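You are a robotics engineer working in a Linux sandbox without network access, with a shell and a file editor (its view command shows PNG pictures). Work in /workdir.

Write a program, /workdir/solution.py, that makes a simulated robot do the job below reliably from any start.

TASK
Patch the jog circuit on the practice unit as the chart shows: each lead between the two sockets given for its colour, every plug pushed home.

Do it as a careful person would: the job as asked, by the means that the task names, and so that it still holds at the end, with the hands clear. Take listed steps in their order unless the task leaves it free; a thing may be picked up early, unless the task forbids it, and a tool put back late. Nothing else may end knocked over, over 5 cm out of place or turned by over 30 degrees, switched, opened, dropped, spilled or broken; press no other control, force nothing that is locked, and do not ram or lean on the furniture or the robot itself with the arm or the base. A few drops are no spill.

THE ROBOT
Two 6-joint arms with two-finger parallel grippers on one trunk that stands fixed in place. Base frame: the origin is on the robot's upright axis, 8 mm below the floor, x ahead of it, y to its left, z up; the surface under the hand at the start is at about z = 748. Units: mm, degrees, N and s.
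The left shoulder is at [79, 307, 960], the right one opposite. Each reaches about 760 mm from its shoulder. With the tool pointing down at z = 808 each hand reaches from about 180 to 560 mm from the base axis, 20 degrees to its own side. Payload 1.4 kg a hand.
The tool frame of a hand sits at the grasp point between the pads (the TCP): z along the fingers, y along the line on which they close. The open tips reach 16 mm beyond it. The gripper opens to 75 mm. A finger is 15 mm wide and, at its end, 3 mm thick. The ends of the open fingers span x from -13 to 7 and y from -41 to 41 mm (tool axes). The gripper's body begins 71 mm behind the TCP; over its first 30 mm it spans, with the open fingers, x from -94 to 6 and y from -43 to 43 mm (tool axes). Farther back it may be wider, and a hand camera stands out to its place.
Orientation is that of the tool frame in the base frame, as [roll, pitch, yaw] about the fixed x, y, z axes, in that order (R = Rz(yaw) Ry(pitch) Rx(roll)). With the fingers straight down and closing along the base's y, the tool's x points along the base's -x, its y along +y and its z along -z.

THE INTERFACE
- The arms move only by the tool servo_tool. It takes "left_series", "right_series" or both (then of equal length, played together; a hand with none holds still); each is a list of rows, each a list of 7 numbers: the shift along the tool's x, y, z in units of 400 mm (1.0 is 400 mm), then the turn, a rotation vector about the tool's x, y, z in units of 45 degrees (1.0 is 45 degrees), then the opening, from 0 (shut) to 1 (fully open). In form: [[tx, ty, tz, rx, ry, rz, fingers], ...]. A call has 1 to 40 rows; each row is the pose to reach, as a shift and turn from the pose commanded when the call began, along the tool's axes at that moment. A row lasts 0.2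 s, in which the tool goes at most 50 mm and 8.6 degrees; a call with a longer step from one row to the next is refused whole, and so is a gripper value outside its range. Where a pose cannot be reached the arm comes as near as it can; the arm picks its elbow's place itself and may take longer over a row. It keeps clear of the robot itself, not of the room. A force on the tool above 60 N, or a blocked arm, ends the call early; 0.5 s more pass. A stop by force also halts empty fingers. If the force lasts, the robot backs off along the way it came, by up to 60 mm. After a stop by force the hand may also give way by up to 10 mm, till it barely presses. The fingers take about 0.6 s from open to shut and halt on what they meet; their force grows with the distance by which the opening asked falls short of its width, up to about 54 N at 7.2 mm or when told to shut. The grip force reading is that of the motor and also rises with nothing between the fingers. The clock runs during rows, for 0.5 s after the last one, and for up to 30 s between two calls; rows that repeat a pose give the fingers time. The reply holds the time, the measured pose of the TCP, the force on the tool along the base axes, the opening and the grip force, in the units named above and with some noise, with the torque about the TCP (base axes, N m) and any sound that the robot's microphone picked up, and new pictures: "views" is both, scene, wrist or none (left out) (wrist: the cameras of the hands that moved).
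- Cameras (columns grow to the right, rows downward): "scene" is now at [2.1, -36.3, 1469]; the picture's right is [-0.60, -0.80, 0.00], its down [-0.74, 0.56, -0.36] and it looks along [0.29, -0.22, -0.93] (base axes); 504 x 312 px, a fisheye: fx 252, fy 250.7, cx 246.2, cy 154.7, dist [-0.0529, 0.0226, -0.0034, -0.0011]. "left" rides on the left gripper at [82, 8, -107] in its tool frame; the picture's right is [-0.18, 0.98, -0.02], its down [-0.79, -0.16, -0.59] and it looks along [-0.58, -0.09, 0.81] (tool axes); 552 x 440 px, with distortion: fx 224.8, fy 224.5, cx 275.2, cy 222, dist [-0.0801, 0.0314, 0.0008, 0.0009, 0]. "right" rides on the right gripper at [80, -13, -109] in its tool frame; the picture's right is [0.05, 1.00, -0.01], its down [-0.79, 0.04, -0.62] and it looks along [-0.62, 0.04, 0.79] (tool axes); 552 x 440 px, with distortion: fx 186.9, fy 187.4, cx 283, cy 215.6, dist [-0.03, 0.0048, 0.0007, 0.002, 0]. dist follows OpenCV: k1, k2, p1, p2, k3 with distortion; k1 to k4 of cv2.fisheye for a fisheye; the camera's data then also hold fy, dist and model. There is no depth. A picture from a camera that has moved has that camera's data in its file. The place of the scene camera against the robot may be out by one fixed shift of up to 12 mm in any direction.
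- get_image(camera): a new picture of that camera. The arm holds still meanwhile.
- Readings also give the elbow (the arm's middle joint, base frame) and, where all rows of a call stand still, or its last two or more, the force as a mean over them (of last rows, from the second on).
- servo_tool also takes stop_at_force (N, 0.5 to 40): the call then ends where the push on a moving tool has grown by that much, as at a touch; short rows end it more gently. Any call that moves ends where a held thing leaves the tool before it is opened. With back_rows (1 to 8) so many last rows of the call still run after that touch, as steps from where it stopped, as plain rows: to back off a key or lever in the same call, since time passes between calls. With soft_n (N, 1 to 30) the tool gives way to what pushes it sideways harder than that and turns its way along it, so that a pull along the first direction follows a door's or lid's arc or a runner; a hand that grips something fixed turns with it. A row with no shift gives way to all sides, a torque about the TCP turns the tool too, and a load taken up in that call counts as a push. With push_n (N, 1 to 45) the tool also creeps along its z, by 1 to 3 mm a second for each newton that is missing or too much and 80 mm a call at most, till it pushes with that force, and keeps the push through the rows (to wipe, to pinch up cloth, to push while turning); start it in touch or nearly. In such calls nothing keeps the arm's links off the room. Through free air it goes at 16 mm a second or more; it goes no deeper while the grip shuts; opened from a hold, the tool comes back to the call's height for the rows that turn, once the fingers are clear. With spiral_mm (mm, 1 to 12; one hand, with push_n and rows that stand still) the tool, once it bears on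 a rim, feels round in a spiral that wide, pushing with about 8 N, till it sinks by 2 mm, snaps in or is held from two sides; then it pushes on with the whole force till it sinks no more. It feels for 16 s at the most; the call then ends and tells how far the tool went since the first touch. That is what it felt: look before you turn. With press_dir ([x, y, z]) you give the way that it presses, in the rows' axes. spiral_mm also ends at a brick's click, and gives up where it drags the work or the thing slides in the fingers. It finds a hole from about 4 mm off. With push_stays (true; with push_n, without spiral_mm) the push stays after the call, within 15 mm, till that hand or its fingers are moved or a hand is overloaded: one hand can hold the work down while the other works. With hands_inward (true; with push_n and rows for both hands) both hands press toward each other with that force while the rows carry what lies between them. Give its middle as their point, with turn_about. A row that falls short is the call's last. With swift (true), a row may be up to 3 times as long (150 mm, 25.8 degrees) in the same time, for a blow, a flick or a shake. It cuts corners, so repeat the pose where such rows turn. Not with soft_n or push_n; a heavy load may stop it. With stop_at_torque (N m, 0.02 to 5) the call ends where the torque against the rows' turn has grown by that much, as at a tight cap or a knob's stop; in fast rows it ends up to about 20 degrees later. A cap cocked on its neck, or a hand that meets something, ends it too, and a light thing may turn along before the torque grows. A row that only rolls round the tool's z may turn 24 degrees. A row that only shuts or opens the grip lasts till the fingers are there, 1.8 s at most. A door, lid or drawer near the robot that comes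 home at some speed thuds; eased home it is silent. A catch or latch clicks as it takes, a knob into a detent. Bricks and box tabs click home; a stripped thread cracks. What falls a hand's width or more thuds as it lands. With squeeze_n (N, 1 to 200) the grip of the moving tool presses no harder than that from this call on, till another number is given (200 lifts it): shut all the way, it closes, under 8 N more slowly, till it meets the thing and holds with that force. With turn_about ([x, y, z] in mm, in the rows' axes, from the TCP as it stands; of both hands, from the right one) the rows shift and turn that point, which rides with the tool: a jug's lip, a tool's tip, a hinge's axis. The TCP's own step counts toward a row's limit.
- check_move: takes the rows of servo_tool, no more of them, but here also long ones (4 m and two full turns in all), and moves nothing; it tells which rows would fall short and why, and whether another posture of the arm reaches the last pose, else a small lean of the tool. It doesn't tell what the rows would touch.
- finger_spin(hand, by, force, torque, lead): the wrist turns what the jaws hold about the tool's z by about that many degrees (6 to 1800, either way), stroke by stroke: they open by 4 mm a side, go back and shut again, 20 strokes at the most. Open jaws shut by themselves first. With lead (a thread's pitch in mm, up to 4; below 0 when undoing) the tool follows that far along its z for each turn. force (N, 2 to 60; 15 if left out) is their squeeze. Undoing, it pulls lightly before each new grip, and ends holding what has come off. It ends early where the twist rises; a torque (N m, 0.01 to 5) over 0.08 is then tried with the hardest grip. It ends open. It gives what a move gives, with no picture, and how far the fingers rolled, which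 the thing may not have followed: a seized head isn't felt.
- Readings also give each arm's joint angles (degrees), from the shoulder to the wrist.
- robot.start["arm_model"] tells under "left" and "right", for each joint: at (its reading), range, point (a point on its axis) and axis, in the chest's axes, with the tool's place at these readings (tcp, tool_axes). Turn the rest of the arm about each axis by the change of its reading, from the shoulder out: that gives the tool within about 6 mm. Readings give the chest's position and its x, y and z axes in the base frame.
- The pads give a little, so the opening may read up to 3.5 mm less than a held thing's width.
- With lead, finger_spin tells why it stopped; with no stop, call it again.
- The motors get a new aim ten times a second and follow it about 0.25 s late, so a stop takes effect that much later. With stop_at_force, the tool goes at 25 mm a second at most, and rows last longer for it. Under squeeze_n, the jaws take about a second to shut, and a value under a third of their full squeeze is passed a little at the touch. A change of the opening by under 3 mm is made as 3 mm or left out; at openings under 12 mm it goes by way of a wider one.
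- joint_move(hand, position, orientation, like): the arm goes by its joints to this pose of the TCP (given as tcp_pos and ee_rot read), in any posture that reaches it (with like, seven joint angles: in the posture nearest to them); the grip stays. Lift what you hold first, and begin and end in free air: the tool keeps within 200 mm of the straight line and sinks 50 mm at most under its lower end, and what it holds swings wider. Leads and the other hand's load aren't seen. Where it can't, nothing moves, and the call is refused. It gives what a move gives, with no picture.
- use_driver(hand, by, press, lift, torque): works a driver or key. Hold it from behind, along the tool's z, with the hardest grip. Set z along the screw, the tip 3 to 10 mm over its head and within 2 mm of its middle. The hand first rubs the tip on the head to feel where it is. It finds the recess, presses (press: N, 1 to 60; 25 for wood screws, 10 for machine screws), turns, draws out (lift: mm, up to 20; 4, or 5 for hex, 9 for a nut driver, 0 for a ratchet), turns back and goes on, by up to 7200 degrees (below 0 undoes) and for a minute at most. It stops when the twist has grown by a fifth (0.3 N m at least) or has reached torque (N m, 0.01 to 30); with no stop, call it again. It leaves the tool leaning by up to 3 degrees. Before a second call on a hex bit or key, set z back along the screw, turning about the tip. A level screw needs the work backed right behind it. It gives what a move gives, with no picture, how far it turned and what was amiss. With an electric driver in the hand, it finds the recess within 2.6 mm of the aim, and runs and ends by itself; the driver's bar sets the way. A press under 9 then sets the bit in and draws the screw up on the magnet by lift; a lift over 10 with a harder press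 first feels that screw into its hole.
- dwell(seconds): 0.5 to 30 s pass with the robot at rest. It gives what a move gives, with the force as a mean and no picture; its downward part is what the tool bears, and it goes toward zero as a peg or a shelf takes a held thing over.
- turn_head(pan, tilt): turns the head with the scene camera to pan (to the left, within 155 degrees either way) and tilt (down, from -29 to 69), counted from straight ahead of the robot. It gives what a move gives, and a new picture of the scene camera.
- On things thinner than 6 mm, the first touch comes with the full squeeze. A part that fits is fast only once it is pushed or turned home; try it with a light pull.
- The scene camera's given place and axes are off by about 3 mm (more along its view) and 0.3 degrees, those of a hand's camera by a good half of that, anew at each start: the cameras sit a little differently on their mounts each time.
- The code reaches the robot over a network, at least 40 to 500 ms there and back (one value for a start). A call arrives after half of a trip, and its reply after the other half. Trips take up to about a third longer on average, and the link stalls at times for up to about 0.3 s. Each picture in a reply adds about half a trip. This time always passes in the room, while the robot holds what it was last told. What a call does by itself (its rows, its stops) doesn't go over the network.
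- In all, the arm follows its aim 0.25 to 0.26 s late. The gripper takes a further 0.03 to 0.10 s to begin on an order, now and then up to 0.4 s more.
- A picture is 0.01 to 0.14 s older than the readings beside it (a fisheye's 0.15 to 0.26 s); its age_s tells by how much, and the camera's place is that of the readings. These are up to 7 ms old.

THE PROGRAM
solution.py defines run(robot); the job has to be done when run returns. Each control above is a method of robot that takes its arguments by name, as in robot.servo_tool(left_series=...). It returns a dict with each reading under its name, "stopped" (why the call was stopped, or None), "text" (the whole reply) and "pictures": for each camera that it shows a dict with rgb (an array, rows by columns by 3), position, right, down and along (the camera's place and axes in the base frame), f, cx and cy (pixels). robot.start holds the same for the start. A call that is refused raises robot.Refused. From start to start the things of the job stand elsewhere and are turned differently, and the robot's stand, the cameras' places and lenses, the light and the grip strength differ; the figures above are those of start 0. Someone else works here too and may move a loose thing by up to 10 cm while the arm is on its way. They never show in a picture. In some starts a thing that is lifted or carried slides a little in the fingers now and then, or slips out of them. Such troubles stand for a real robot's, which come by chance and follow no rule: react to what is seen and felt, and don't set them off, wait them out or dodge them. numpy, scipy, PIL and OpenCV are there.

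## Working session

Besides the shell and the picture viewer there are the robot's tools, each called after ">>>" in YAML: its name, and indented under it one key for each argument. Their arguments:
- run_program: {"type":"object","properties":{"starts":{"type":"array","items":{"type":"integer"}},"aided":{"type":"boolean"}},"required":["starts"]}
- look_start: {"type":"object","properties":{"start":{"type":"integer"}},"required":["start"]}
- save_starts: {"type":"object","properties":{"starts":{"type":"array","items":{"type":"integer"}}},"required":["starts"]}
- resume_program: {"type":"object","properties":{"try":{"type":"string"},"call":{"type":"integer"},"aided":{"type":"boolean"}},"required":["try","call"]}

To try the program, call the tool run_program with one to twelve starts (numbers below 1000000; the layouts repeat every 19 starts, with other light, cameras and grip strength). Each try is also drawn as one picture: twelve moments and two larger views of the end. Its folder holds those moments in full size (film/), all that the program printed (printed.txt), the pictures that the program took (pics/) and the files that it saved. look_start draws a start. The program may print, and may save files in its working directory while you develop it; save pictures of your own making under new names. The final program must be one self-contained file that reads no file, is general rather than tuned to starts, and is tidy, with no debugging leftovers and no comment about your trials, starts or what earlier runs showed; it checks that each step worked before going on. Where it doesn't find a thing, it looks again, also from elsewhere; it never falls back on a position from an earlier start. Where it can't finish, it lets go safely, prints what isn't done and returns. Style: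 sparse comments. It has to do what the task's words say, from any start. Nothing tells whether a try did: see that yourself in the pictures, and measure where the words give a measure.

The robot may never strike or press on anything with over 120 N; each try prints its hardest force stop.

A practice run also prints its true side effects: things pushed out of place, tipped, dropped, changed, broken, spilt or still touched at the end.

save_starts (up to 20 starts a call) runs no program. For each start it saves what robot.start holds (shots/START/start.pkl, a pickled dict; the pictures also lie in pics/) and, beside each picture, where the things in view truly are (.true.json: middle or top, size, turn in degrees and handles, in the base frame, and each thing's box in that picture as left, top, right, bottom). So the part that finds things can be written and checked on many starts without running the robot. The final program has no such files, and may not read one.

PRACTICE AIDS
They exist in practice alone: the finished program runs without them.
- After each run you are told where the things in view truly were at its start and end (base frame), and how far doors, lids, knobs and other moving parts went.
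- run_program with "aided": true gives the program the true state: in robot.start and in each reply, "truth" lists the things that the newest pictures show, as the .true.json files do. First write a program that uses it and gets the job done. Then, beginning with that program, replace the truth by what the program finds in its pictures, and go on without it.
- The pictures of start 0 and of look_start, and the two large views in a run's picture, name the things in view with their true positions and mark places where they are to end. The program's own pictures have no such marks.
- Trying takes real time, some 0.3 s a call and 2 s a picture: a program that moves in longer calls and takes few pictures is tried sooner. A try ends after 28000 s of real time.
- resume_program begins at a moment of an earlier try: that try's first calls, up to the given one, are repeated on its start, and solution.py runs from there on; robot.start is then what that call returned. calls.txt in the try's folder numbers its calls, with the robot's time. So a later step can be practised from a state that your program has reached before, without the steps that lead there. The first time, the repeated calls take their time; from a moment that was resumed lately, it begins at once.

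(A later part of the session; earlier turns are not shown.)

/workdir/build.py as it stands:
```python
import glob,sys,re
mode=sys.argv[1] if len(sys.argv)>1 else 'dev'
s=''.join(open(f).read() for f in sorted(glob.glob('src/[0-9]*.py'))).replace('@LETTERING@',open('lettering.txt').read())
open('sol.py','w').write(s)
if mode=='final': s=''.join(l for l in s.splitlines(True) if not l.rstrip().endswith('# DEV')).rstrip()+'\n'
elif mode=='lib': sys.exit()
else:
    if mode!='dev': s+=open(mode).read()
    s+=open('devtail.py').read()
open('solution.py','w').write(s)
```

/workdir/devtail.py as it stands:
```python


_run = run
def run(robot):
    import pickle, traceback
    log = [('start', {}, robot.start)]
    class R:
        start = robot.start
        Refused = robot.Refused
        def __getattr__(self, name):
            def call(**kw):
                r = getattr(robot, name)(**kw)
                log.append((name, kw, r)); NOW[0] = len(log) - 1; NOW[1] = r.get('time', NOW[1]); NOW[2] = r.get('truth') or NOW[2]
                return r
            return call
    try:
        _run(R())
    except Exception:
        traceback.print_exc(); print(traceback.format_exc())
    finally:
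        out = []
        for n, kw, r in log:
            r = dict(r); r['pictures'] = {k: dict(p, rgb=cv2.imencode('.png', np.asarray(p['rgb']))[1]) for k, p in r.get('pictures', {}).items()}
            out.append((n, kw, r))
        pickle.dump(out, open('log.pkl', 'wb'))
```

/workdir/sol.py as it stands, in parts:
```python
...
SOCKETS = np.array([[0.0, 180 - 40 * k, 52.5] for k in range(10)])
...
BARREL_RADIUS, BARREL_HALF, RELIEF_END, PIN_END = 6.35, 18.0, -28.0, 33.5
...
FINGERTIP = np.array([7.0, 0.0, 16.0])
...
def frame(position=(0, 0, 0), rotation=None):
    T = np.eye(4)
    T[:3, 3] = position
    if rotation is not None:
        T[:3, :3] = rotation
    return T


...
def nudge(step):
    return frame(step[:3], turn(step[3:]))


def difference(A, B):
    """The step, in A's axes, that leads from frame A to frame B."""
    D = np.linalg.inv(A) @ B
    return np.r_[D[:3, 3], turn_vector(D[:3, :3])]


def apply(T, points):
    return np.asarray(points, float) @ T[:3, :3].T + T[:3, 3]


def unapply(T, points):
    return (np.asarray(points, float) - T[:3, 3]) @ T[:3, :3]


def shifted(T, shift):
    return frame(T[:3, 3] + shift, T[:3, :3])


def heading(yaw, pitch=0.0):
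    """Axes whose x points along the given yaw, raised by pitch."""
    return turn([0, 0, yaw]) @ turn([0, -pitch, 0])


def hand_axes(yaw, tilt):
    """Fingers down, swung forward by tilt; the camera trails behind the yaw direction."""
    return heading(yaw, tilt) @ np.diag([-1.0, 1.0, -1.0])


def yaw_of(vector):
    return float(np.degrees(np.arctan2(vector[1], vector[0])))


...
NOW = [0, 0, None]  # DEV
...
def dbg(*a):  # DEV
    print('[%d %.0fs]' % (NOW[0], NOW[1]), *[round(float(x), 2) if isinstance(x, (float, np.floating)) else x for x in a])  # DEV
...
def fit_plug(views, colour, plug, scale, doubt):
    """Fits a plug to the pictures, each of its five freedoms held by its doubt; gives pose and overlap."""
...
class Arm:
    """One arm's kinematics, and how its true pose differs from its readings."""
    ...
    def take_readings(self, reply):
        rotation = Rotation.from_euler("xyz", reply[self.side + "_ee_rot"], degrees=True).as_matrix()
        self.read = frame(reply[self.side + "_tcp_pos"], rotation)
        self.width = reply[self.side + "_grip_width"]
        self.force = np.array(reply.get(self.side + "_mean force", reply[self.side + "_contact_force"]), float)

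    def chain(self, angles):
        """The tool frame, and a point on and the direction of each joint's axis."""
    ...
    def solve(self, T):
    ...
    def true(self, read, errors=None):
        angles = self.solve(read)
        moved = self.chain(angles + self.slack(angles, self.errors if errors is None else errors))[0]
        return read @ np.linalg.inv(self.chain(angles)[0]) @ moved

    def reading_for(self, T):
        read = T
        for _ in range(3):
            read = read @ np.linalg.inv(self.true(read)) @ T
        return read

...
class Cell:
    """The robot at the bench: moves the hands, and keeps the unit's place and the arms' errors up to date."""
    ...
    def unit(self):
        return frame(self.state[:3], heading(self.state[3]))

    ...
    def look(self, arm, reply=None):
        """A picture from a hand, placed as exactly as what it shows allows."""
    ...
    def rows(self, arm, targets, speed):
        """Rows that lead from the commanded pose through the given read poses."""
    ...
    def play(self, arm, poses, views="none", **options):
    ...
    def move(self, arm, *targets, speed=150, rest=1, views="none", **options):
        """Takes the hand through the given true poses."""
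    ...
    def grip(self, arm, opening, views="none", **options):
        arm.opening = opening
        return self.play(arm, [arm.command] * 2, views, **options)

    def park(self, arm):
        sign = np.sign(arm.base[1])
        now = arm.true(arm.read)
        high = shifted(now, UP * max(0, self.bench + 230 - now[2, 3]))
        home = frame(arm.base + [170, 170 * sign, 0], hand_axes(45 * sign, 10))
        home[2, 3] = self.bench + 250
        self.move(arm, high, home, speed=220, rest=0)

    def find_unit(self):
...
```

View /workdir/v/m.png

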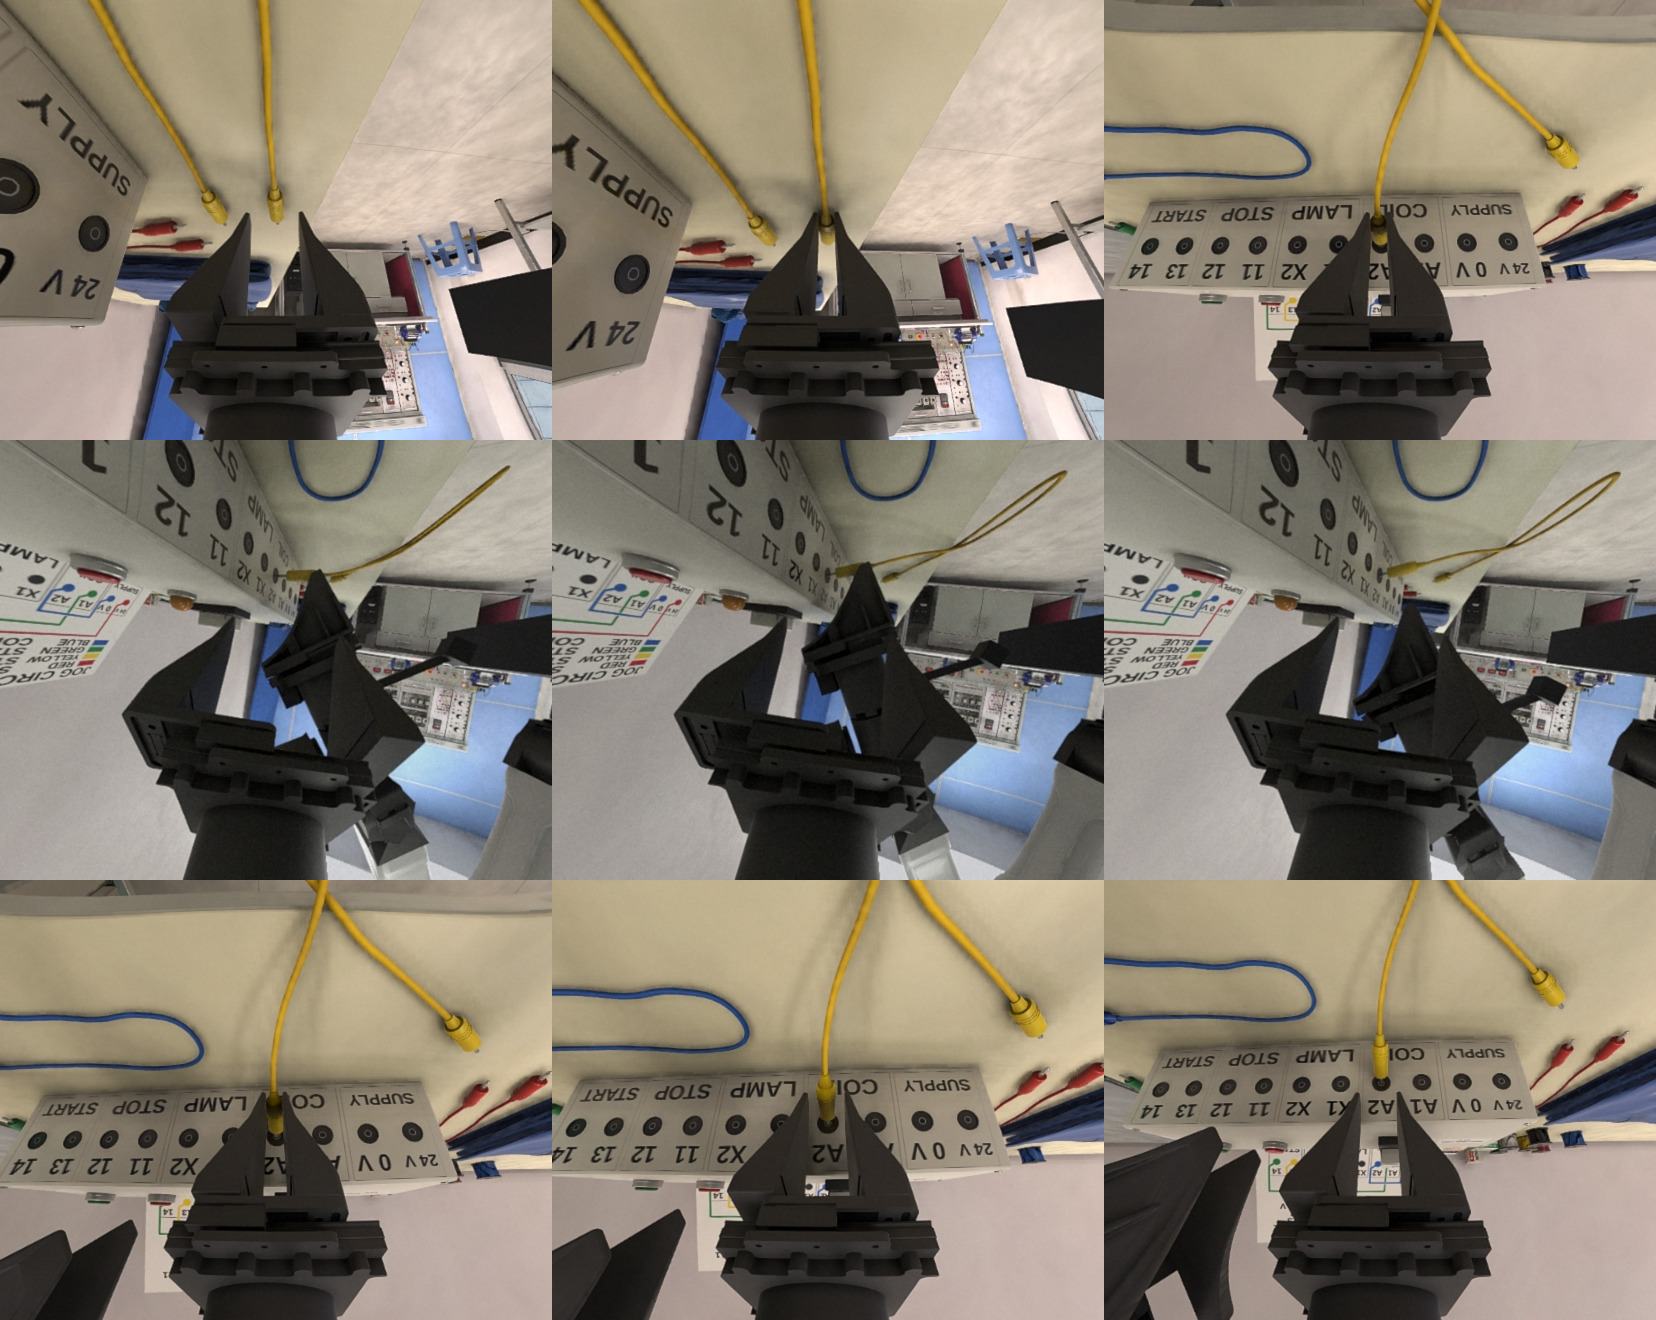

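View /workdir/runs/005_start3/film.png

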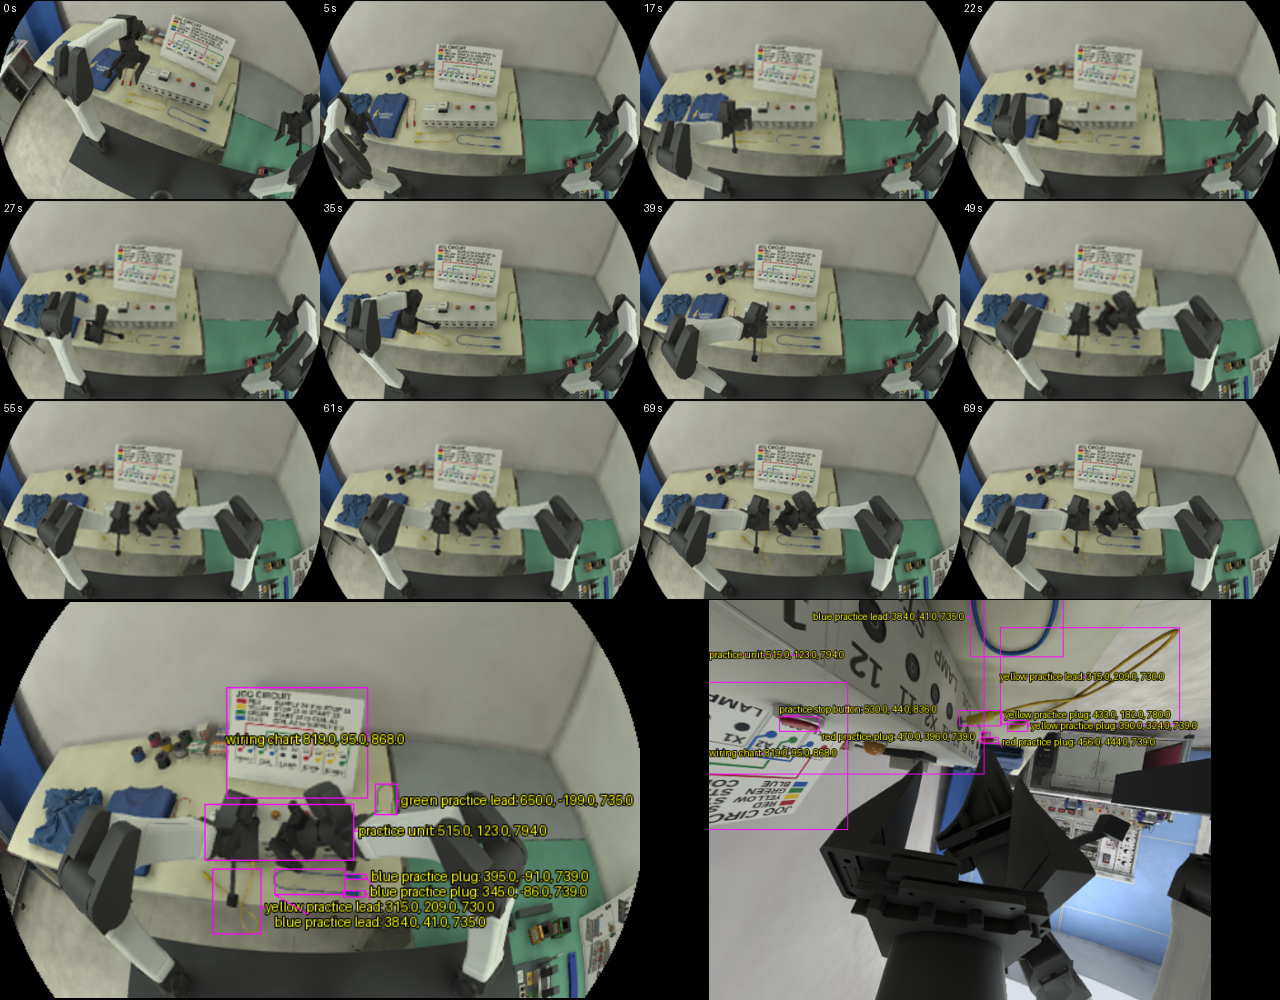

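```bash
cd /workdir; cat > t8.py <<'E'
from sol import *
import pickle
np.set_printoptions(precision=2,suppress=True,linewidth=220)
log=pickle.load(open('runs/005_start3/log.pkl','rb'))
st=log[0][2]
A=Arm('left',st)
cmd=A.read
for i,(n,kw,r) in enumerate(log):
    if n!='servo_tool' or 'left_series' not in kw: continue
    row=np.array(kw['left_series'][-1])
    cmd=cmd@nudge(row[:6]*[400,400,400,45,45,45])
    A.take_readings(r)
    qc=A.solve(cmd); q=A.solve(A.read); qr=np.array(r['left_joint angles'])[A.JOINTS]
    T,p,ax=A.chain(q)
    F=np.array(r['left_contact_force']); M=np.array(r['left_ft_torque'])
    tau=np.einsum('ij,ij->i',ax,np.cross((T[:3,3]-p)/1000,F)+M)
    print(i,'dq',q-qc,'tau',tau,'K',(tau/np.radians(q-qc)).round(0),F,difference(cmd,A.read))
print(log[36][2]['text'])
print(qr,q)
E
python3 t8.py
```

```text
1 dq [ 0.26 -0.03  0.1   0.04  0.34  0.26] tau [-0.1   0.06 -0.14 -0.2   0.07  0.07] K [ -21. -108.  -79. -315.   12.   15.] [ 0.5  0.6 -0.2] [ 0.61 -0.28  0.2  -0.3   0.1   0.  ]
4 dq [-0.15  0.09 -0.05  0.08 -0.17  0.24] tau [ 0.19 -0.2  -1.05 -0.74 -0.09 -0.  ] K [ -70. -131. 1137. -532.   29.   -1.] [ 3.1 -0.9  0.6] [ 0.2   0.05  0.13  0.12  0.1  -0.39]
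5 dq [-0.11 -0.16  0.23 -0.23 -0.02 -0.26] tau [ 0.21  0.49  1.1   0.6  -0.11  0.01] K [-107. -179.  279. -151.  246.   -3.] [-2.6 -0.3 -0.8] [ 0.12  0.69  0.16  0.04 -0.15  0.14]
6 dq [ 0.1  -0.07 -0.06  0.36 -0.15 -0.22] tau [-0.24  0.23  1.04  0.64  0.13 -0.14] K [ -137.  -184. -1077.   101.   -49.    35.] [-2.1  2.3  0.3] [ 0.87 -0.21 -0.87  0.08  0.25  0.41]
7 dq [-0.26  0.06 -0.49  0.73 -0.35 -0.01] tau [-0.06  0.29 -0.15 -0.13  0.02  0.03] K [  13.  287.   17.  -10.   -3. -273.] [ 1.7  0.  -1.4] [-0.84  0.49 -0.05  0.15  0.31 -0.15]
8 dq [-0.    0.06 -0.16  0.13  0.08  0.  ] tau [-0.2   0.46  0.99  0.53  0.02 -0.11] K [  5555.    413.   -351.    240.     12. -79828.] [-2.3  0.4 -0.9] [-0.36 -0.39 -0.22 -0.02 -0.08  0.01]
9 dq [-0.11 -0.13 -0.15  0.24  0.08 -0.13] tau [ 0.1  -0.44 -0.28  0.03  0.05 -0.02] K [-51. 196. 105.   6.  32.   8.] [ 0.  -0.3  1.6] [-1.31 -0.32 -0.63 -0.02 -0.08  0.01]
10 dq [ 0.02  0.01 -0.39  0.5   0.08 -0.03] tau [-0.1  -0.46 -0.28  0.02  0.16 -0.03] K [ -292. -1969.    41.     3.   112.    47.] [0.1 0.4 1.7] [-0.62 -0.82 -0.98 -0.08 -0.09  0.11]
11 dq [-0.11  0.07 -0.24  0.24  0.08 -0.14] tau [-0.23 -0.23  0.06  0.17  0.16 -0.03] K [ 119. -175.  -15.   39.  115.   14.] [-0.5  0.7  1.3] [-0.83 -0.45  0.06 -0.11 -0.09  0.09]
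12 dq [ 0.    0.07 -0.27  0.4   0.07 -0.07] tau [-0.18 -0.07  0.52  0.42  0.09 -0.06] K [-6491.   -56.  -110.    61.    83.    50.] [-1.7  0.4  1.5] [-0.38 -0.12 -0.32 -0.16 -0.09  0.18]
13 dq [-0.03 -0.1  -0.14  0.42  0.07 -0.11] tau [-0.07 -0.07  0.27  0.25  0.09 -0.07] K [ 126.   41. -107.   33.   76.   34.] [-0.9  0.2  1. ] [-0.83  0.36 -0.64 -0.16 -0.09  0.18]
14 dq [-0.09  0.06 -0.25  0.45  0.06 -0.13] tau [-0.36  0.17  0.87  0.59  0.23 -0.14] K [ 219.  160. -196.   75.  231.   62.] [-2.3  1.1  1.2] [-0.83  0.25 -0.05 -0.26 -0.09  0.18]
15 dq [ 0.11 -0.04 -0.32  0.7   0.15  0.  ] tau [-0.47 -0.81  0.4   0.56  0.36 -0.05] K [ -244.  1076.   -70.    46.   137. -1834.] [-2.6  1.3  4.5] [-0.54  0.18 -1.15 -0.21 -0.19  0.26]
16 dq [ 0.15  0.34 -0.34  0.35  0.15  0.04] tau [-0.2   0.51  0.41  0.12  0.04 -0.05] K [-79.  86. -69.  20.  17. -74.] [-0.3  0.7 -1.4] [ 0.61  0.03  0.38 -0.21 -0.19  0.26]
18 dq [ 0.09 -0.07  0.21 -0.23  0.1   0.02] tau [ 0.22 -0.68 -1.04 -0.46  0.02  0.04] K [ 148.  532. -280.  113.    9.   97.] [ 2.1 -0.4  1. ] [ 0.16  0.31  0.05  0.14 -0.09  0.  ]
19 dq [ 0.01 -0.03  0.45 -0.57  0.11 -0.07] tau [ 0.07  0.44  0.3  -0.06 -0.15  0.06] K [ 402. -899.   39.    6.  -78.  -48.] [ 0.1 -0.4 -1.7] [ 0.53  0.39  1.47  0.15 -0.09 -0.  ]
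20 dq [-0.05 -0.24 -0.02  0.21 -0.02  0.  ] tau [ 0.24 -0.52 -0.95 -0.43 -0.09  0.05] K [-251.  126. 2555. -120.  219. 2999.] [ 1.2 -1.3  1.3] [-0.51  0.31 -0.89  0.01 -0.04 -0.06]
21 dq [-0.05 -0.25  0.18  0.26 -0.04  0.08] tau [-0.05  0.11  1.04  0.64  0.04 -0.07] K [ 55. -26. 333. 142. -63. -49.] [-3.   1.3  1.4] [ 1.05  0.8  -0.93 -0.06  0.19 -0.07]
22 dq [-0.12 -0.04  0.09 -0.16 -0.1  -0.18] tau [-0.12  0.14  0.86  0.49  0.06  0.03] K [  55. -211.  564. -181.  -34.  -10.] [-2.4  1.   0.8] [-0.23  0.54  0.1   0.06 -0.06  0.05]
23 dq [-0.06 -0.13 -0.02  0.07 -0.03 -0.08] tau [ 0.36  0.3   1.08  0.6  -0.14  0.02] K [ -344.  -139. -3951.   503.   270.   -13.] [-3.2  0.   0.5] [-0.62  0.25 -0.4   0.02 -0.06  0.02]
25 dq [-0.08 -0.22  0.27 -0.12 -0.05 -0.1 ] tau [-0.01 -0.27  0.28  0.2   0.05 -0.03] K [  8.  69.  60. -94. -60.  16.] [-1.6  0.6  1.5] [ 0.37  0.75 -0.6   0.03 -0.05  0.02]
26 dq [ 0.08 -0.33  0.1   0.86  0.06  0.11] tau [ 0.26 -1.43  1.08  0.8   0.14 -0.05] K [196. 246. 626.  53. 141. -25.] [-7.6  1.8  7.1] [ 2.33  0.87 -1.83 -0.21  0.55  0.1 ]
27 dq [ 0.12 -0.41  0.07  1.57 -0.04  0.11] tau [ 0.83 -1.79  0.79  0.68 -0.12  0.05] K [399. 254. 629.  25. 178.  25.] [-8.2  0.3  8. ] [ 4.66  1.29 -2.72 -0.3   1.15  0.27]
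29 dq [ 0.12 -0.61  0.21  1.97 -0.32  0.1 ] tau [ 0.58 -0.88  1.69  1.19 -0.04 -0.08] K [285.  83. 453.  35.   7. -45.] [-8.4  1.2  6.2] [ 6.45  1.31 -3.83 -0.14  1.55  0.35]
30 dq [ 0.16 -0.69  0.31  2.44 -0.47  0.07] tau [ 0.84 -1.39  1.61  1.18 -0.1  -0.  ] K [290. 115. 294.  28.  12.  -1.] [-9.8  0.8  7.8] [ 8.84  1.53 -4.63 -0.13  2.06  0.52]
31 dq [ 0.21 -0.59  0.24  3.13 -0.58  0.09] tau [ 0.55 -1.99  1.2   1.    0.05 -0.06] K [149. 193. 288.  18.  -5. -36.] [-9.6  1.7  9.3] [11.65  1.85 -5.   -0.21  2.76  0.69]
33 dq [ 0.25 -0.41  0.27  3.49 -0.8   0.14] tau [ 1.33 -1.11  2.17  1.46 -0.37  0.04] K [305. 157. 458.  24.  27.  17.] [-11.4   0.    7.4] [14.58  1.77 -4.84 -0.16  3.36  0.78]
34 dq [ 0.17 -0.36  0.21  4.15 -1.11  0.11] tau [ 0.96 -0.83  1.75  1.18 -0.2  -0.  ] K [328. 131. 467.  16.  10.  -1.] [-8.9  0.2  5.7] [17.05  2.29 -5.34 -0.11  4.06  0.87]
35 dq [ 0.19 -0.33  0.24  4.86 -1.39  0.17] tau [ 1.31 -0.9   2.82  1.92 -0.36  0.01] K [391. 154. 679.  23.  15.   3.] [-12.8   0.5   7.8] [20.44  2.42 -6.11 -0.05  4.86  0.96]
36 dq [ 0.15 -0.38  0.52  5.13 -1.77  0.05] tau [ 1.66 -0.81  2.97  1.98 -0.53  0.01] K [630. 123. 324.  22.  17.   6.] [-13.4  -0.2   7.6] [23.81  2.75 -6.74  0.15  5.47  1.13]
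38 dq [-0.01  0.43  0.08  2.79 -1.56 -0.26] tau [ 0.19  2.28  0.02 -0.24 -0.39  0.  ] K [-1769.   302.    12.    -5.    14.    -1.] [ 5.6 -2.2 -8.3] [15.39  0.86 -1.26  0.45  3.56  0.93]
39 dq [ 0.02  0.37 -0.33  1.   -0.31 -0.26] tau [-0.11  0.87  0.02 -0.08 -0.07 -0.04] K [-298.  133.   -4.   -5.   12.    8.] [ 2.3 -0.3 -3.1] [ 3.67  0.2   0.49 -0.01  1.06  0.5 ]
40 dq [ 0.1   0.11 -0.38  0.36 -0.01  0.03] tau [-0.13 -0.28 -0.85 -0.52  0.07  0.02] K [ -76. -142.  126.  -83. -513.   30.] [ 2.2 -0.4 -0.1] [-0.89 -1.   -0.21  0.04  0.08  0.07]
time: 64.1
left_tcp_pos: [405.2, 181.8, 789.0]
left_ee_rot: [179.4, 29.6, 179.0]
left_contact_force: [-13.4, -0.2, 7.6]
left_mean force: [-13.7, 0.69, 7.44]
left_ft_torque: [0.0, -0.34, -0.01]
left_grip_width: 11.8
left_grip_force: 50.3
left_joint angles: [21.6, 21.6, 0.0, 129.1, 1.5, 100.6, 18.2]
left_elbow: [168.8, 257.1, 1205.0]
right_tcp_pos: [406.2, 79.1, 863.0]
right_ee_rot: [179.7, 54.9, -105.8]
right_contact_force: [-3.0, -2.5, -0.3]
right_mean force: [-3.05, -2.3, 1.19]
right_ft_torque: [-0.04, 0.04, -0.03]
right_grip_width: 74.9
right_grip_force: 0.0
right_joint angles: [40.7, 30.6, 0.0, 108.1, -8.6, 62.8, -20.9]
right_elbow: [176.9, -199.0, 1187.0]
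left joints allow a turn about the tool's z of: [50.0, -100.0]
chest position: [-0.2, -0.0, 960.1]
chest axes: [[1.0, 0.0, 0.0003], [0.0, 1.0, 0.0001], [-0.0003, -0.0001, 1.0]]
head pan, tilt: [0.1, 51.9]
[ 23.5  11.  131.4   4.9 103.4  19.7] [ 23.51  11.01 131.37   4.97 103.38  19.71]
```

```bash
cd /workdir; cat > e2.py <<'E'
def truth(name):
    return [(t['centre'],t['yaw'],t['tilt']) for t in NOW[2] if t['name'].startswith(name)]
K=np.array([200,200,200,18,18,10.])
def loaded(arm,read,point,force):
    q=arm.solve(read); T,p,ax=arm.chain(q)
    tau=np.einsum('ij,ij->i',ax,np.cross((apply(T,point)-p)/1000,force))
    return read@np.linalg.inv(T)@arm.chain(q+np.degrees(tau/K))[0]
def extra(r): return [l for l in r['text'].split('\n') if not l.startswith(('left_', 'right_', 'chest', 'head', 'time')) and 'joints allow' not in l]
def run(robot):
    c=Cell(robot); L=c.arms['left']; R=c.arms['right']
    for a in (L,R): c.park(a)
    c.find_unit()
    def up(x,y,z,yaw,tilt): return c.unit@frame([x,y,z],hand_axes(yaw,tilt))
    for p in [(-110,160,190,-10,25),(-130,120,110,0,5),(-50,-60,120,0,45),(-50,160,120,0,45)]:
        v=c.look(L,c.move(L,up(*p),views='wrist'))
    plug=frame([361,360,c.bench+6.3],heading(95))
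    tilt=30
    def grasp(plug,back,lift):
        R_=hand_axes(yaw_of(plug[:3,0]),tilt); tip=apply(plug,[-17-back,0,0]); tip[2]=c.bench+lift
        return frame(tip-R_@FINGERTIP,R_)
    L.opening=34
    c.move(L,up(-90,220,130,45,30),grasp(plug,0,110))
    for lift in(45,18):
        v=c.look(L,c.move(L,grasp(plug,0,lift),views='wrist'))
        plug,o=fit_plug([v],'yellow',plug,c.scale,[10,10,.3,20,1]); dbg('plug',plug[:3,3],yaw_of(plug[:3,0]),o)
    v=c.look(L,c.move(L,grasp(plug,0,0),speed=25,rest=2,views='wrist'))
    p2,o=fit_plug([v],'yellow',plug,c.scale,[10,10,.3,20,1]); dbg('plug',p2[:3,3],yaw_of(p2[:3,0]),o)
    r=c.grip(L,0,views='wrist'); dbg(L.width,r['left_grip_force'],L.force)
    v=c.look(L,r)
    p2,o=fit_plug([v],'yellow',plug,c.scale,[10,10,.3,20,1]); dbg('plug',p2[:3,3],yaw_of(p2[:3,0]),o)
    held=np.linalg.inv(v.tool)@p2
    c.move(L,grasp(plug,0,110))
    def at(k,d,y=0,z=0): return c.unit@frame(SOCKETS[k]*c.scale-[PIN_END*c.scale+d,-y,-z])@np.linalg.inv(held)
    pin=apply(held,[PIN_END*c.scale,0,0])
    k=3
    c.move(L,up(-90,180,120,45,30),shifted(at(k,40),[0,0,50]))
    v=c.look(L,c.move(L,at(k,15),views='wrist'))
    v=c.look(L,c.move(L,np.linalg.inv(v.drift)@at(k,4),views='wrist',speed=40))
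    c.move(R,up(-100,-250,200,40,40),up(-40,-70,130,75,55),views='wrist')
    D=np.linalg.inv(v.drift); drift=v.drift
    def rep(tag,r):
        w=c.look(L,r)
        dbg(tag,'pin',unapply(c.unit,apply(drift@L.true(L.read),pin))-SOCKETS[k]*c.scale,'seen',unapply(c.unit,apply(w.tool,pin))-SOCKETS[k]*c.scale,'rot',difference(at(k,0),w.tool)[3:],L.force,r['left_ft_torque'],L.width,extra(r),truth('yellow practice plug'),truth('practice unit'))
    c.learn=lambda *a:True
    n=c.unit[:3,0]
    depth=0
    for F in (3,6,10,14,18,22,26,30,35):
        des=L.reading_for(D@at(k,-depth-2))
        poses=c.rows(L,[loaded(L,des,pin,n*F)],40)
        r=c.play(L,poses+poses[-1:]*2,views='wrist'); rep(F,r)
        depth=(unapply(c.unit,apply(drift@L.true(L.read),pin)))[0]
        if r['short']: break
    robot.get_image(camera='right')
    for F in (0,-4,-8,-12,-16,-20):
        des=L.reading_for(D@at(k,-depth+1))
        poses=c.rows(L,[loaded(L,des,pin,n*F)],40)
        r=c.play(L,poses+poses[-1:]*2,views='wrist'); rep(F,r)
        depth=(unapply(c.unit,apply(drift@L.true(L.read),pin)))[0]
        if depth<0: break
    rep('out',c.move(L,D@at(k,15),views='wrist'))
    k=4
    rep('pre',c.move(L,D@at(k,15),D@at(k,2,2.5,0),views='wrist'))
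    r=c.play(L,[L.command]*5,views='wrist',push_n=25,spiral_mm=5,press_dir=(L.command[:3,:3].T@n).tolist()); rep('spiral',r)
    robot.get_image(camera='right')
    rep('hold',c.play(L,[L.command]*2,views='wrist'))
    c.grip(L,26,views='wrist')
    rep('end',c.move(L,shifted(at(k,0),[0,0,40]),views='both')); robot.get_image(camera='right')
E
python3 build.py e2.py
```

```text
(no output)
```

>>> run_program:
  starts: [3]
  aided: true

```text
start 3: the program ran to its end; ended at 92 s after 40 calls; force stops 0; side effects: none; picture: runs/006_start3/film.png
truly, at the start (base frame, mm): red practice lead middle [589.0, 452.0, 735.0]; red practice plug middle [470.0, 396.0, 739.0], turned 106.0 degrees; red practice plug middle [456.0, 444.0, 739.0], turned 106.0 degrees; yellow practice lead middle [397.0, 232.0, 735.0]; yellow practice plug middle [361.0, 360.0, 739.0], turned 5.0 degrees; yellow practice plug middle [411.0, 364.0, 739.0], turned 5.0 degrees; green practice lead middle [650.0, -199.0, 735.0]; green practice plug middle [530.0, -142.0, 739.0], turned -104.0 degrees; green practice plug middle [517.0, -191.0, 739.0], turned -104.0 degrees; blue practice lead middle [384.0, 41.0, 735.0]; blue practice plug middle [345.0, -86.0, 739.0], turned -6.0 degrees; blue practice plug middle [395.0, -91.0, 739.0], turned -6.0 degrees; red coil middle [206.0, -489.0, 758.0], turned -177.0 degrees; practice unit middle [515.0, 123.0, 794.0], turned -90.0 degrees; practice stop button middle [530.0, 44.0, 836.0], slid to -0.0 (shut 0.0, open 3.0); practice start button middle [530.0, -34.0, 836.0], slid to -0.0 (shut 0.0, open 3.0)
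truly, at the end (base frame, mm): red practice plug middle [456.0, 444.0, 739.0], turned 106.0 degrees; yellow practice lead middle [325.0, 201.0, 737.0]; yellow practice plug middle [441.0, 179.0, 786.0], turned -90.0 degrees; yellow practice plug middle [390.0, 323.0, 739.0], turned -32.0 degrees; green practice lead middle [650.0, -199.0, 735.0]; green practice plug middle [517.0, -191.0, 739.0], turned -104.0 degrees; blue practice lead middle [384.0, 41.0, 735.0]; blue practice plug middle [345.0, -86.0, 739.0], turned -6.0 degrees; practice unit middle [513.0, 121.0, 794.0], turned -89.0 degrees; practice stop button middle [530.0, 43.0, 836.0], slid to -0.0 (shut 0.0, open 3.0); practice start button middle [531.0, -35.0, 836.0], slid to -0.0 (shut 0.0, open 3.0); wiring chart middle [819.0, 95.0, 868.0], turned -102.0 degrees
truly, parts that move: practice stop button slides from 0 (shut) to 3 (open) mm: -0 at the start, -0 to -0 on the way, -0 at the end; practice start button slides from 0 (shut) to 3 (open) mm: -0 at the start, -0 to -0 on the way, -0 at the end
6.6
[31 63s] -16 pin [ 4.7 -0.1 -3.2] seen [12.3  0.8  1.8] rot [-0.4 -1.7 -0.1] [ 8.5 -0.9  9.2] [0.02, 0.27, -0.12] 11.8 ['stops so far: 1'] [([443.0, 182.0, 785.0], -90.0, 93), ([390.0, 323.0, 739.0], -32.0, 90)] [([515.0, 123.0, 794.0], -90.0, 0)]
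[32 66s] face left (23, 23) [ 0.7 -0.2 -0.1  0.1  0.1 -0.1] 1.38 [447.  118.9 733.6  -0.6] 986.6
[32 66s] -20 pin [ 3.4 -0.6 -3.3] seen [12.2  0.8  2.5] rot [-0.1 -2.5 -0.3] [15.7 -1.3  8.2] [0.0, 0.28, -0.14] 11.8 ['stops so far: 1'] [([443.0, 182.0, 785.0], -90.0, 93), ([390.0, 323.0, 739.0], -32.0, 90)] [([515.0, 123.0, 794.0], -90.0, 0)]
[33 68s] face left (24, 24) [ 0.7 -0.2 -0.1  0.1  0.1 -0.1] 1.38 [447.  118.9 733.6  -0.6] 986.6
[33 68s] out pin [ 9.  -2.5 10.6] seen [11.4  1.   8.3] rot [ 0.2 -5.5 -1.4] [ 19.2  -1.3 -22.1] [-0.08, 0.26, -0.12] 11.8 ['stops so far: 1'] [([441.0, 181.0, 787.0], -89.0, 88), ([390.0, 323.0, 739.0], -32.0, 90)] [([514.0, 123.0, 794.0], -90.0, 0)]
[34 69s] face left (23, 23) [ 0.7 -0.2 -0.1  0.1  0.1 -0.1] 1.38 [447.  118.9 733.6  -0.6] 986.6
[34 69s] pre pin [ 6.4 32.2  7.1] seen [11.5 39.5  6.3] rot [-7.8 -3.   3.3] [-3.4  8.6  1.2] [0.13, -0.48, 0.01] 11.8 ['stops so far: 1'] [([438.0, 179.0, 787.0], -87.0, 88), ([390.0, 323.0, 739.0], -32.0, 90)] [([511.0, 122.0, 794.0], -89.0, 0)]
[35 87s] short None ['the left tool went since the first touch: [3.9, 2.0, 2.7]', 'stops so far: 1']
[35 87s] face left (22, 22) [ 0.7 -0.2 -0.1  0.1  0.1 -0.1] 1.38 [447.  118.9 733.6  -0.6] 986.6
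[35 87s] spiral pin [11.9 36.6 -2. ] seen [11.7 40.8 -6.5] rot [-5.3 13.7  3.3] [-13.2   5.8   1.4] [0.16, 0.06, 0.29] 11.8 ['the left tool went since the first touch: [3.9, 2.0, 2.7]', 'stops so far: 1'] [([438.0, 180.0, 787.0], -90.0, 88), ([390.0, 323.0, 739.0], -32.0, 90)] [([511.0, 122.0, 794.0], -89.0, 0)]
[37 88s] face left (22, 22) [ 0.7 -0.2 -0.1  0.1  0.1 -0.1] 1.38 [447.  118.9 733.6  -0.6] 986.6
[37 88s] hold pin [11.9 36.3 -2.1] seen [11.7 40.8 -6.6] rot [-5.2 13.7  3.3] [-6.1  0.9 -9.9] [0.09, 0.21, 0.3] 11.8 ['stops so far: 1'] [([438.0, 180.0, 787.0], -90.0, 88), ([390.0, 323.0, 739.0], -32.0, 90)] [([511.0, 122.0, 794.0], -89.0, 0)]
[39 91s] face left (27, 27) [ 0.7 -0.2 -0.1  0.1  0.1 -0.1] 1.38 [447.  118.9 733.6  -0.6] 986.6
[39 91s] end pin [ 52.1 -25.6  77.8] seen [ 53.  -24.2  76.5] rot [  6.1 -14.4  -1.7] [ 1.6 -1.3  1.3] [0.04, 0.09, -0.04] 25.9 ['stops so far: 1'] [([441.0, 179.0, 786.0], -90.0, 89), ([390.0, 323.0, 739.0], -32.0, 90)] [([513.0, 121.0, 794.0], -89.0, 0)]
```

```bash
cd /workdir; grep -v ' face ' runs/006*/printed.txt | cut -c1-260; ls runs/006*/pics | tr '\n' ' '
```

```text
[3 6s] search score 0.94
[3 6s] unit [451.  114.  742.   -0.3] 0.97
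[5 11s] tips left 74.9 [-6.6 -1.  -4.  -1. ] 5.59 [ 2.1 -3.2 -2.4]
[9 21s] tips left 34.6 [-0.5 -0.1  0.2 -0.1] 1.54 [ 2.4 -3.3 -2.6]
[9 21s] plug [358.2 347.8 739.7] 94.01 0.92
[10 23s] tips left 34.6 [-0.4  0.1  0.2 -0. ] 1.2 [ 2.5 -3.3 -2.8]
[10 23s] plug [358.4 346.  739.5] 93.46 0.91
[11 25s] plug [358.4 348.  738.9] 93.13 0.84
[12 27s] 11.8 50.6 [-0.3  0.1  1.7]
[12 27s] plug [357.8 347.3 739.4] 93.9 0.74
[18 42s] 3 pin [2.6 0.6 0.8] seen [ 1.7  0.6 -0.5] rot [-0.2  0.3 -0.1] [-4.5  0.9  1.2] [0.02, -0.04, 0.03] 11.8 [] [([432.0, 182.0, 785.0], -90.0, 93), ([390.0, 323.0, 739.0], -32.0, 90)] [([515.0, 123.0, 794.0], -90.0, 0)]
[19 43s] 6 pin [4.6 1.3 1.3] seen [ 2.8  0.7 -0.6] rot [-0.2  0.6 -0. ] [-6.7 -0.5  1.2] [-0.02, -0.14, 0.05] 11.8 [] [([433.0, 182.0, 785.0], -90.0, 93), ([390.0, 323.0, 739.0], -32.0, 90)] [([515.0, 123.0, 794.0], -90.0, 0)]
[20 45s] 10 pin [8.4 1.1 2.4] seen [ 5.7  0.8 -0.4] rot [-0.3  0.7  0.1] [-9.4  1.4 -0.9] [0.0, 0.31, 0.02] 11.8 [] [([436.0, 182.0, 785.0], -90.0, 93), ([390.0, 323.0, 739.0], -32.0, 90)] [([515.0, 123.0, 794.0], -90.0, 0)]
[21 47s] 14 pin [11.   1.4  2.8] seen [ 7.1  0.8 -0.4] rot [-0.2  1.2  0.2] [-17.2   2.9  -0.3] [-0.12, -0.07, 0.09] 11.8 [] [([437.0, 182.0, 785.0], -90.0, 92), ([390.0, 323.0, 739.0], -32.0, 90)] [([515.0, 123.0, 794.0], -90.0, 0)]
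[22 49s] 18 pin [13.   1.2  3.5] seen [ 8.2  0.8 -0.5] rot [-0.3  1.9  0.4] [-21.9   4.5   1.6] [0.02, 0.46, -0.02] 11.8 [] [([438.0, 182.0, 785.0], -90.0, 92), ([390.0, 323.0, 739.0], -32.0, 90)] [([515.0, 123.0, 794.0], -90.0, 0)]
[23 51s] 22 pin [14.1  1.5  4.2] seen [ 8.3  0.8 -0.5] rot [-0.2  2.4  0.4] [-21.4   1.9  -1.9] [0.07, 0.54, 0.04] 11.8 [] [([438.0, 182.0, 786.0], -90.0, 91), ([390.0, 323.0, 739.0], -32.0, 90)] [([515.0, 123.0, 794.0], -90.0, 0)]
[24 53s] 26 pin [17.   1.8  5.3] seen [10.3  0.8 -0.3] rot [0.  2.2 0.3] [-23.2   2.3  -3.4] [0.13, 0.75, 0.06] 11.8 [] [([440.0, 182.0, 786.0], -90.0, 91), ([390.0, 323.0, 739.0], -32.0, 90)] [([515.0, 123.0, 794.0], -90.0, 0)]
[25 54s] short stopped in row 5 (left hand): the arm was blocked; the commanded pose is now the measured one ['heard: snap', 'stops so far: 1', 'stopped in row 5 (left hand): the arm was blocked; the commanded pose is now the measured one']
[25 54s] 30 pin [12.9  0.8  1.3] seen [12.6  0.8 -0.3] rot [0.3 3.2 0.1] [-35.4   4.6  -2.3] [0.06, 0.32, 0.01] 11.8 ['heard: snap', 'stops so far: 1', 'stopped in row 5 (left hand): the arm was blocked; the commanded pose is now the measured one'] [([443.0, 1
[27 56s] 0 pin [12.9  1.1  1.3] seen [12.4  0.8  0.8] rot [-0.4 -0.3  0.3] [-2.1 -0.6  9.7] [0.02, 0.41, 0.04] 11.8 ['stops so far: 1'] [([443.0, 182.0, 785.0], -90.0, 93), ([390.0, 323.0, 739.0], -32.0, 90)] [([515.0, 123.0, 794.0], -90.0, 0)]
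[28 58s] -4 pin [11.9  0.7  0.7] seen [12.4  0.8  1. ] rot [-0.3 -0.6  0.1] [ 0.3 -0.9  9.4] [0.02, 0.23, 0.01] 11.8 ['stops so far: 1'] [([443.0, 182.0, 785.0], -90.0, 93), ([390.0, 323.0, 739.0], -32.0, 90)] [([515.0, 123.0, 794.0], -90.0, 0)]
[29 60s] -8 pin [10.3 -0.6 -0.1] seen [12.4  0.8  1.1] rot [-0.4 -0.7  0.1] [-0.7  1.1 12. ] [0.01, 0.13, -0.08] 11.8 ['stops so far: 1'] [([443.0, 182.0, 785.0], -90.0, 93), ([390.0, 323.0, 739.0], -32.0, 90)] [([515.0, 123.0, 794.0], -90.0, 0)]
[30 62s] -12 pin [ 8.1 -0.5 -0.8] seen [12.3  0.8  1.7] rot [-0.  -1.6 -0.1] [ 5.7 -1.6 10. ] [0.01, 0.21, -0.07] 11.8 ['stops so far: 1'] [([443.0, 182.0, 785.0], -90.0, 93), ([390.0, 323.0, 739.0], -32.0, 90)] [([515.0, 123.0, 794.0], -90.0, 0)]
[31 63s] -16 pin [ 4.7 -0.1 -3.2] seen [12.3  0.8  1.8] rot [-0.4 -1.7 -0.1] [ 8.5 -0.9  9.2] [0.02, 0.27, -0.12] 11.8 ['stops so far: 1'] [([443.0, 182.0, 785.0], -90.0, 93), ([390.0, 323.0, 739.0], -32.0, 90)] [([515.0, 123.0, 794.0], -90.0, 0)]
[32 66s] -20 pin [ 3.4 -0.6 -3.3] seen [12.2  0.8  2.5] rot [-0.1 -2.5 -0.3] [15.7 -1.3  8.2] [0.0, 0.28, -0.14] 11.8 ['stops so far: 1'] [([443.0, 182.0, 785.0], -90.0, 93), ([390.0, 323.0, 739.0], -32.0, 90)] [([515.0, 123.0, 794.0], -90.0, 0)]
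[33 68s] out pin [ 9.  -2.5 10.6] seen [11.4  1.   8.3] rot [ 0.2 -5.5 -1.4] [ 19.2  -1.3 -22.1] [-0.08, 0.26, -0.12] 11.8 ['stops so far: 1'] [([441.0, 181.0, 787.0], -89.0, 88), ([390.0, 323.0, 739.0], -32.0, 90)] [([514.0, 123.0, 794.0], -90.0, 0)]
[34 69s] pre pin [ 6.4 32.2  7.1] seen [11.5 39.5  6.3] rot [-7.8 -3.   3.3] [-3.4  8.6  1.2] [0.13, -0.48, 0.01] 11.8 ['stops so far: 1'] [([438.0, 179.0, 787.0], -87.0, 88), ([390.0, 323.0, 739.0], -32.0, 90)] [([511.0, 122.0, 794.0], -89.0, 0)]
[35 87s] short None ['the left tool went since the first touch: [3.9, 2.0, 2.7]', 'stops so far: 1']
[35 87s] spiral pin [11.9 36.6 -2. ] seen [11.7 40.8 -6.5] rot [-5.3 13.7  3.3] [-13.2   5.8   1.4] [0.16, 0.06, 0.29] 11.8 ['the left tool went since the first touch: [3.9, 2.0, 2.7]', 'stops so far: 1'] [([438.0, 180.0, 787.0], -90.0, 88), ([390.0, 323.0, 73
[37 88s] hold pin [11.9 36.3 -2.1] seen [11.7 40.8 -6.6] rot [-5.2 13.7  3.3] [-6.1  0.9 -9.9] [0.09, 0.21, 0.3] 11.8 ['stops so far: 1'] [([438.0, 180.0, 787.0], -90.0, 88), ([390.0, 323.0, 739.0], -32.0, 90)] [([511.0, 122.0, 794.0], -89.0, 0)]
[39 91s] end pin [ 52.1 -25.6  77.8] seen [ 53.  -24.2  76.5] rot [  6.1 -14.4  -1.7] [ 1.6 -1.3  1.3] [0.04, 0.09, -0.04] 25.9 ['stops so far: 1'] [([441.0, 179.0, 786.0], -90.0, 89), ([390.0, 323.0, 739.0], -32.0, 90)] [([513.0, 121.0, 794.0], -89.0, 0)]
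000_left.json 000_left.png 000_right.json 000_right.png 000_scene.json 000_scene.png 003_scene.json 003_scene.png 004_left.json 004_left.png 005_left.json 005_left.png 007_left.json 007_left.png 008_left.json 008_left.png 011_left.json 011_left.png 013_left.json 013_left.png 014_left.json 014_left.png 015_left.json 015_left.png 020_left.json 020_left.png 021_left.json 021_left.png 022_right.json 022_right.png 024_left.json 024_left.png 025_left.json 025_left.png 026_left.json 026_left.png 028_left.json 028_left.png 029_left.json 029_left.png 030_left.json 030_left.png 032_left.json 032_left.png 033_left.json 033_left.png 034_right.json 034_right.png 035_left.json 035_left.png 037_left.json 037_left.png 038_left.json 038_left.png 039_left.json 039_left.png 041_left.json 041_left.png 042_left.json 042_left.png 043_left.json 043_left.png 045_left.json 045_left.png 046_left.json 046_left.png 048_right.json 048_right.png 049_left.json 049_left.png 050_left.json 050_left.png 051_left.json 051_left.png 051_scene.json 051_scene.png 052_right.json 052_right.png 
```

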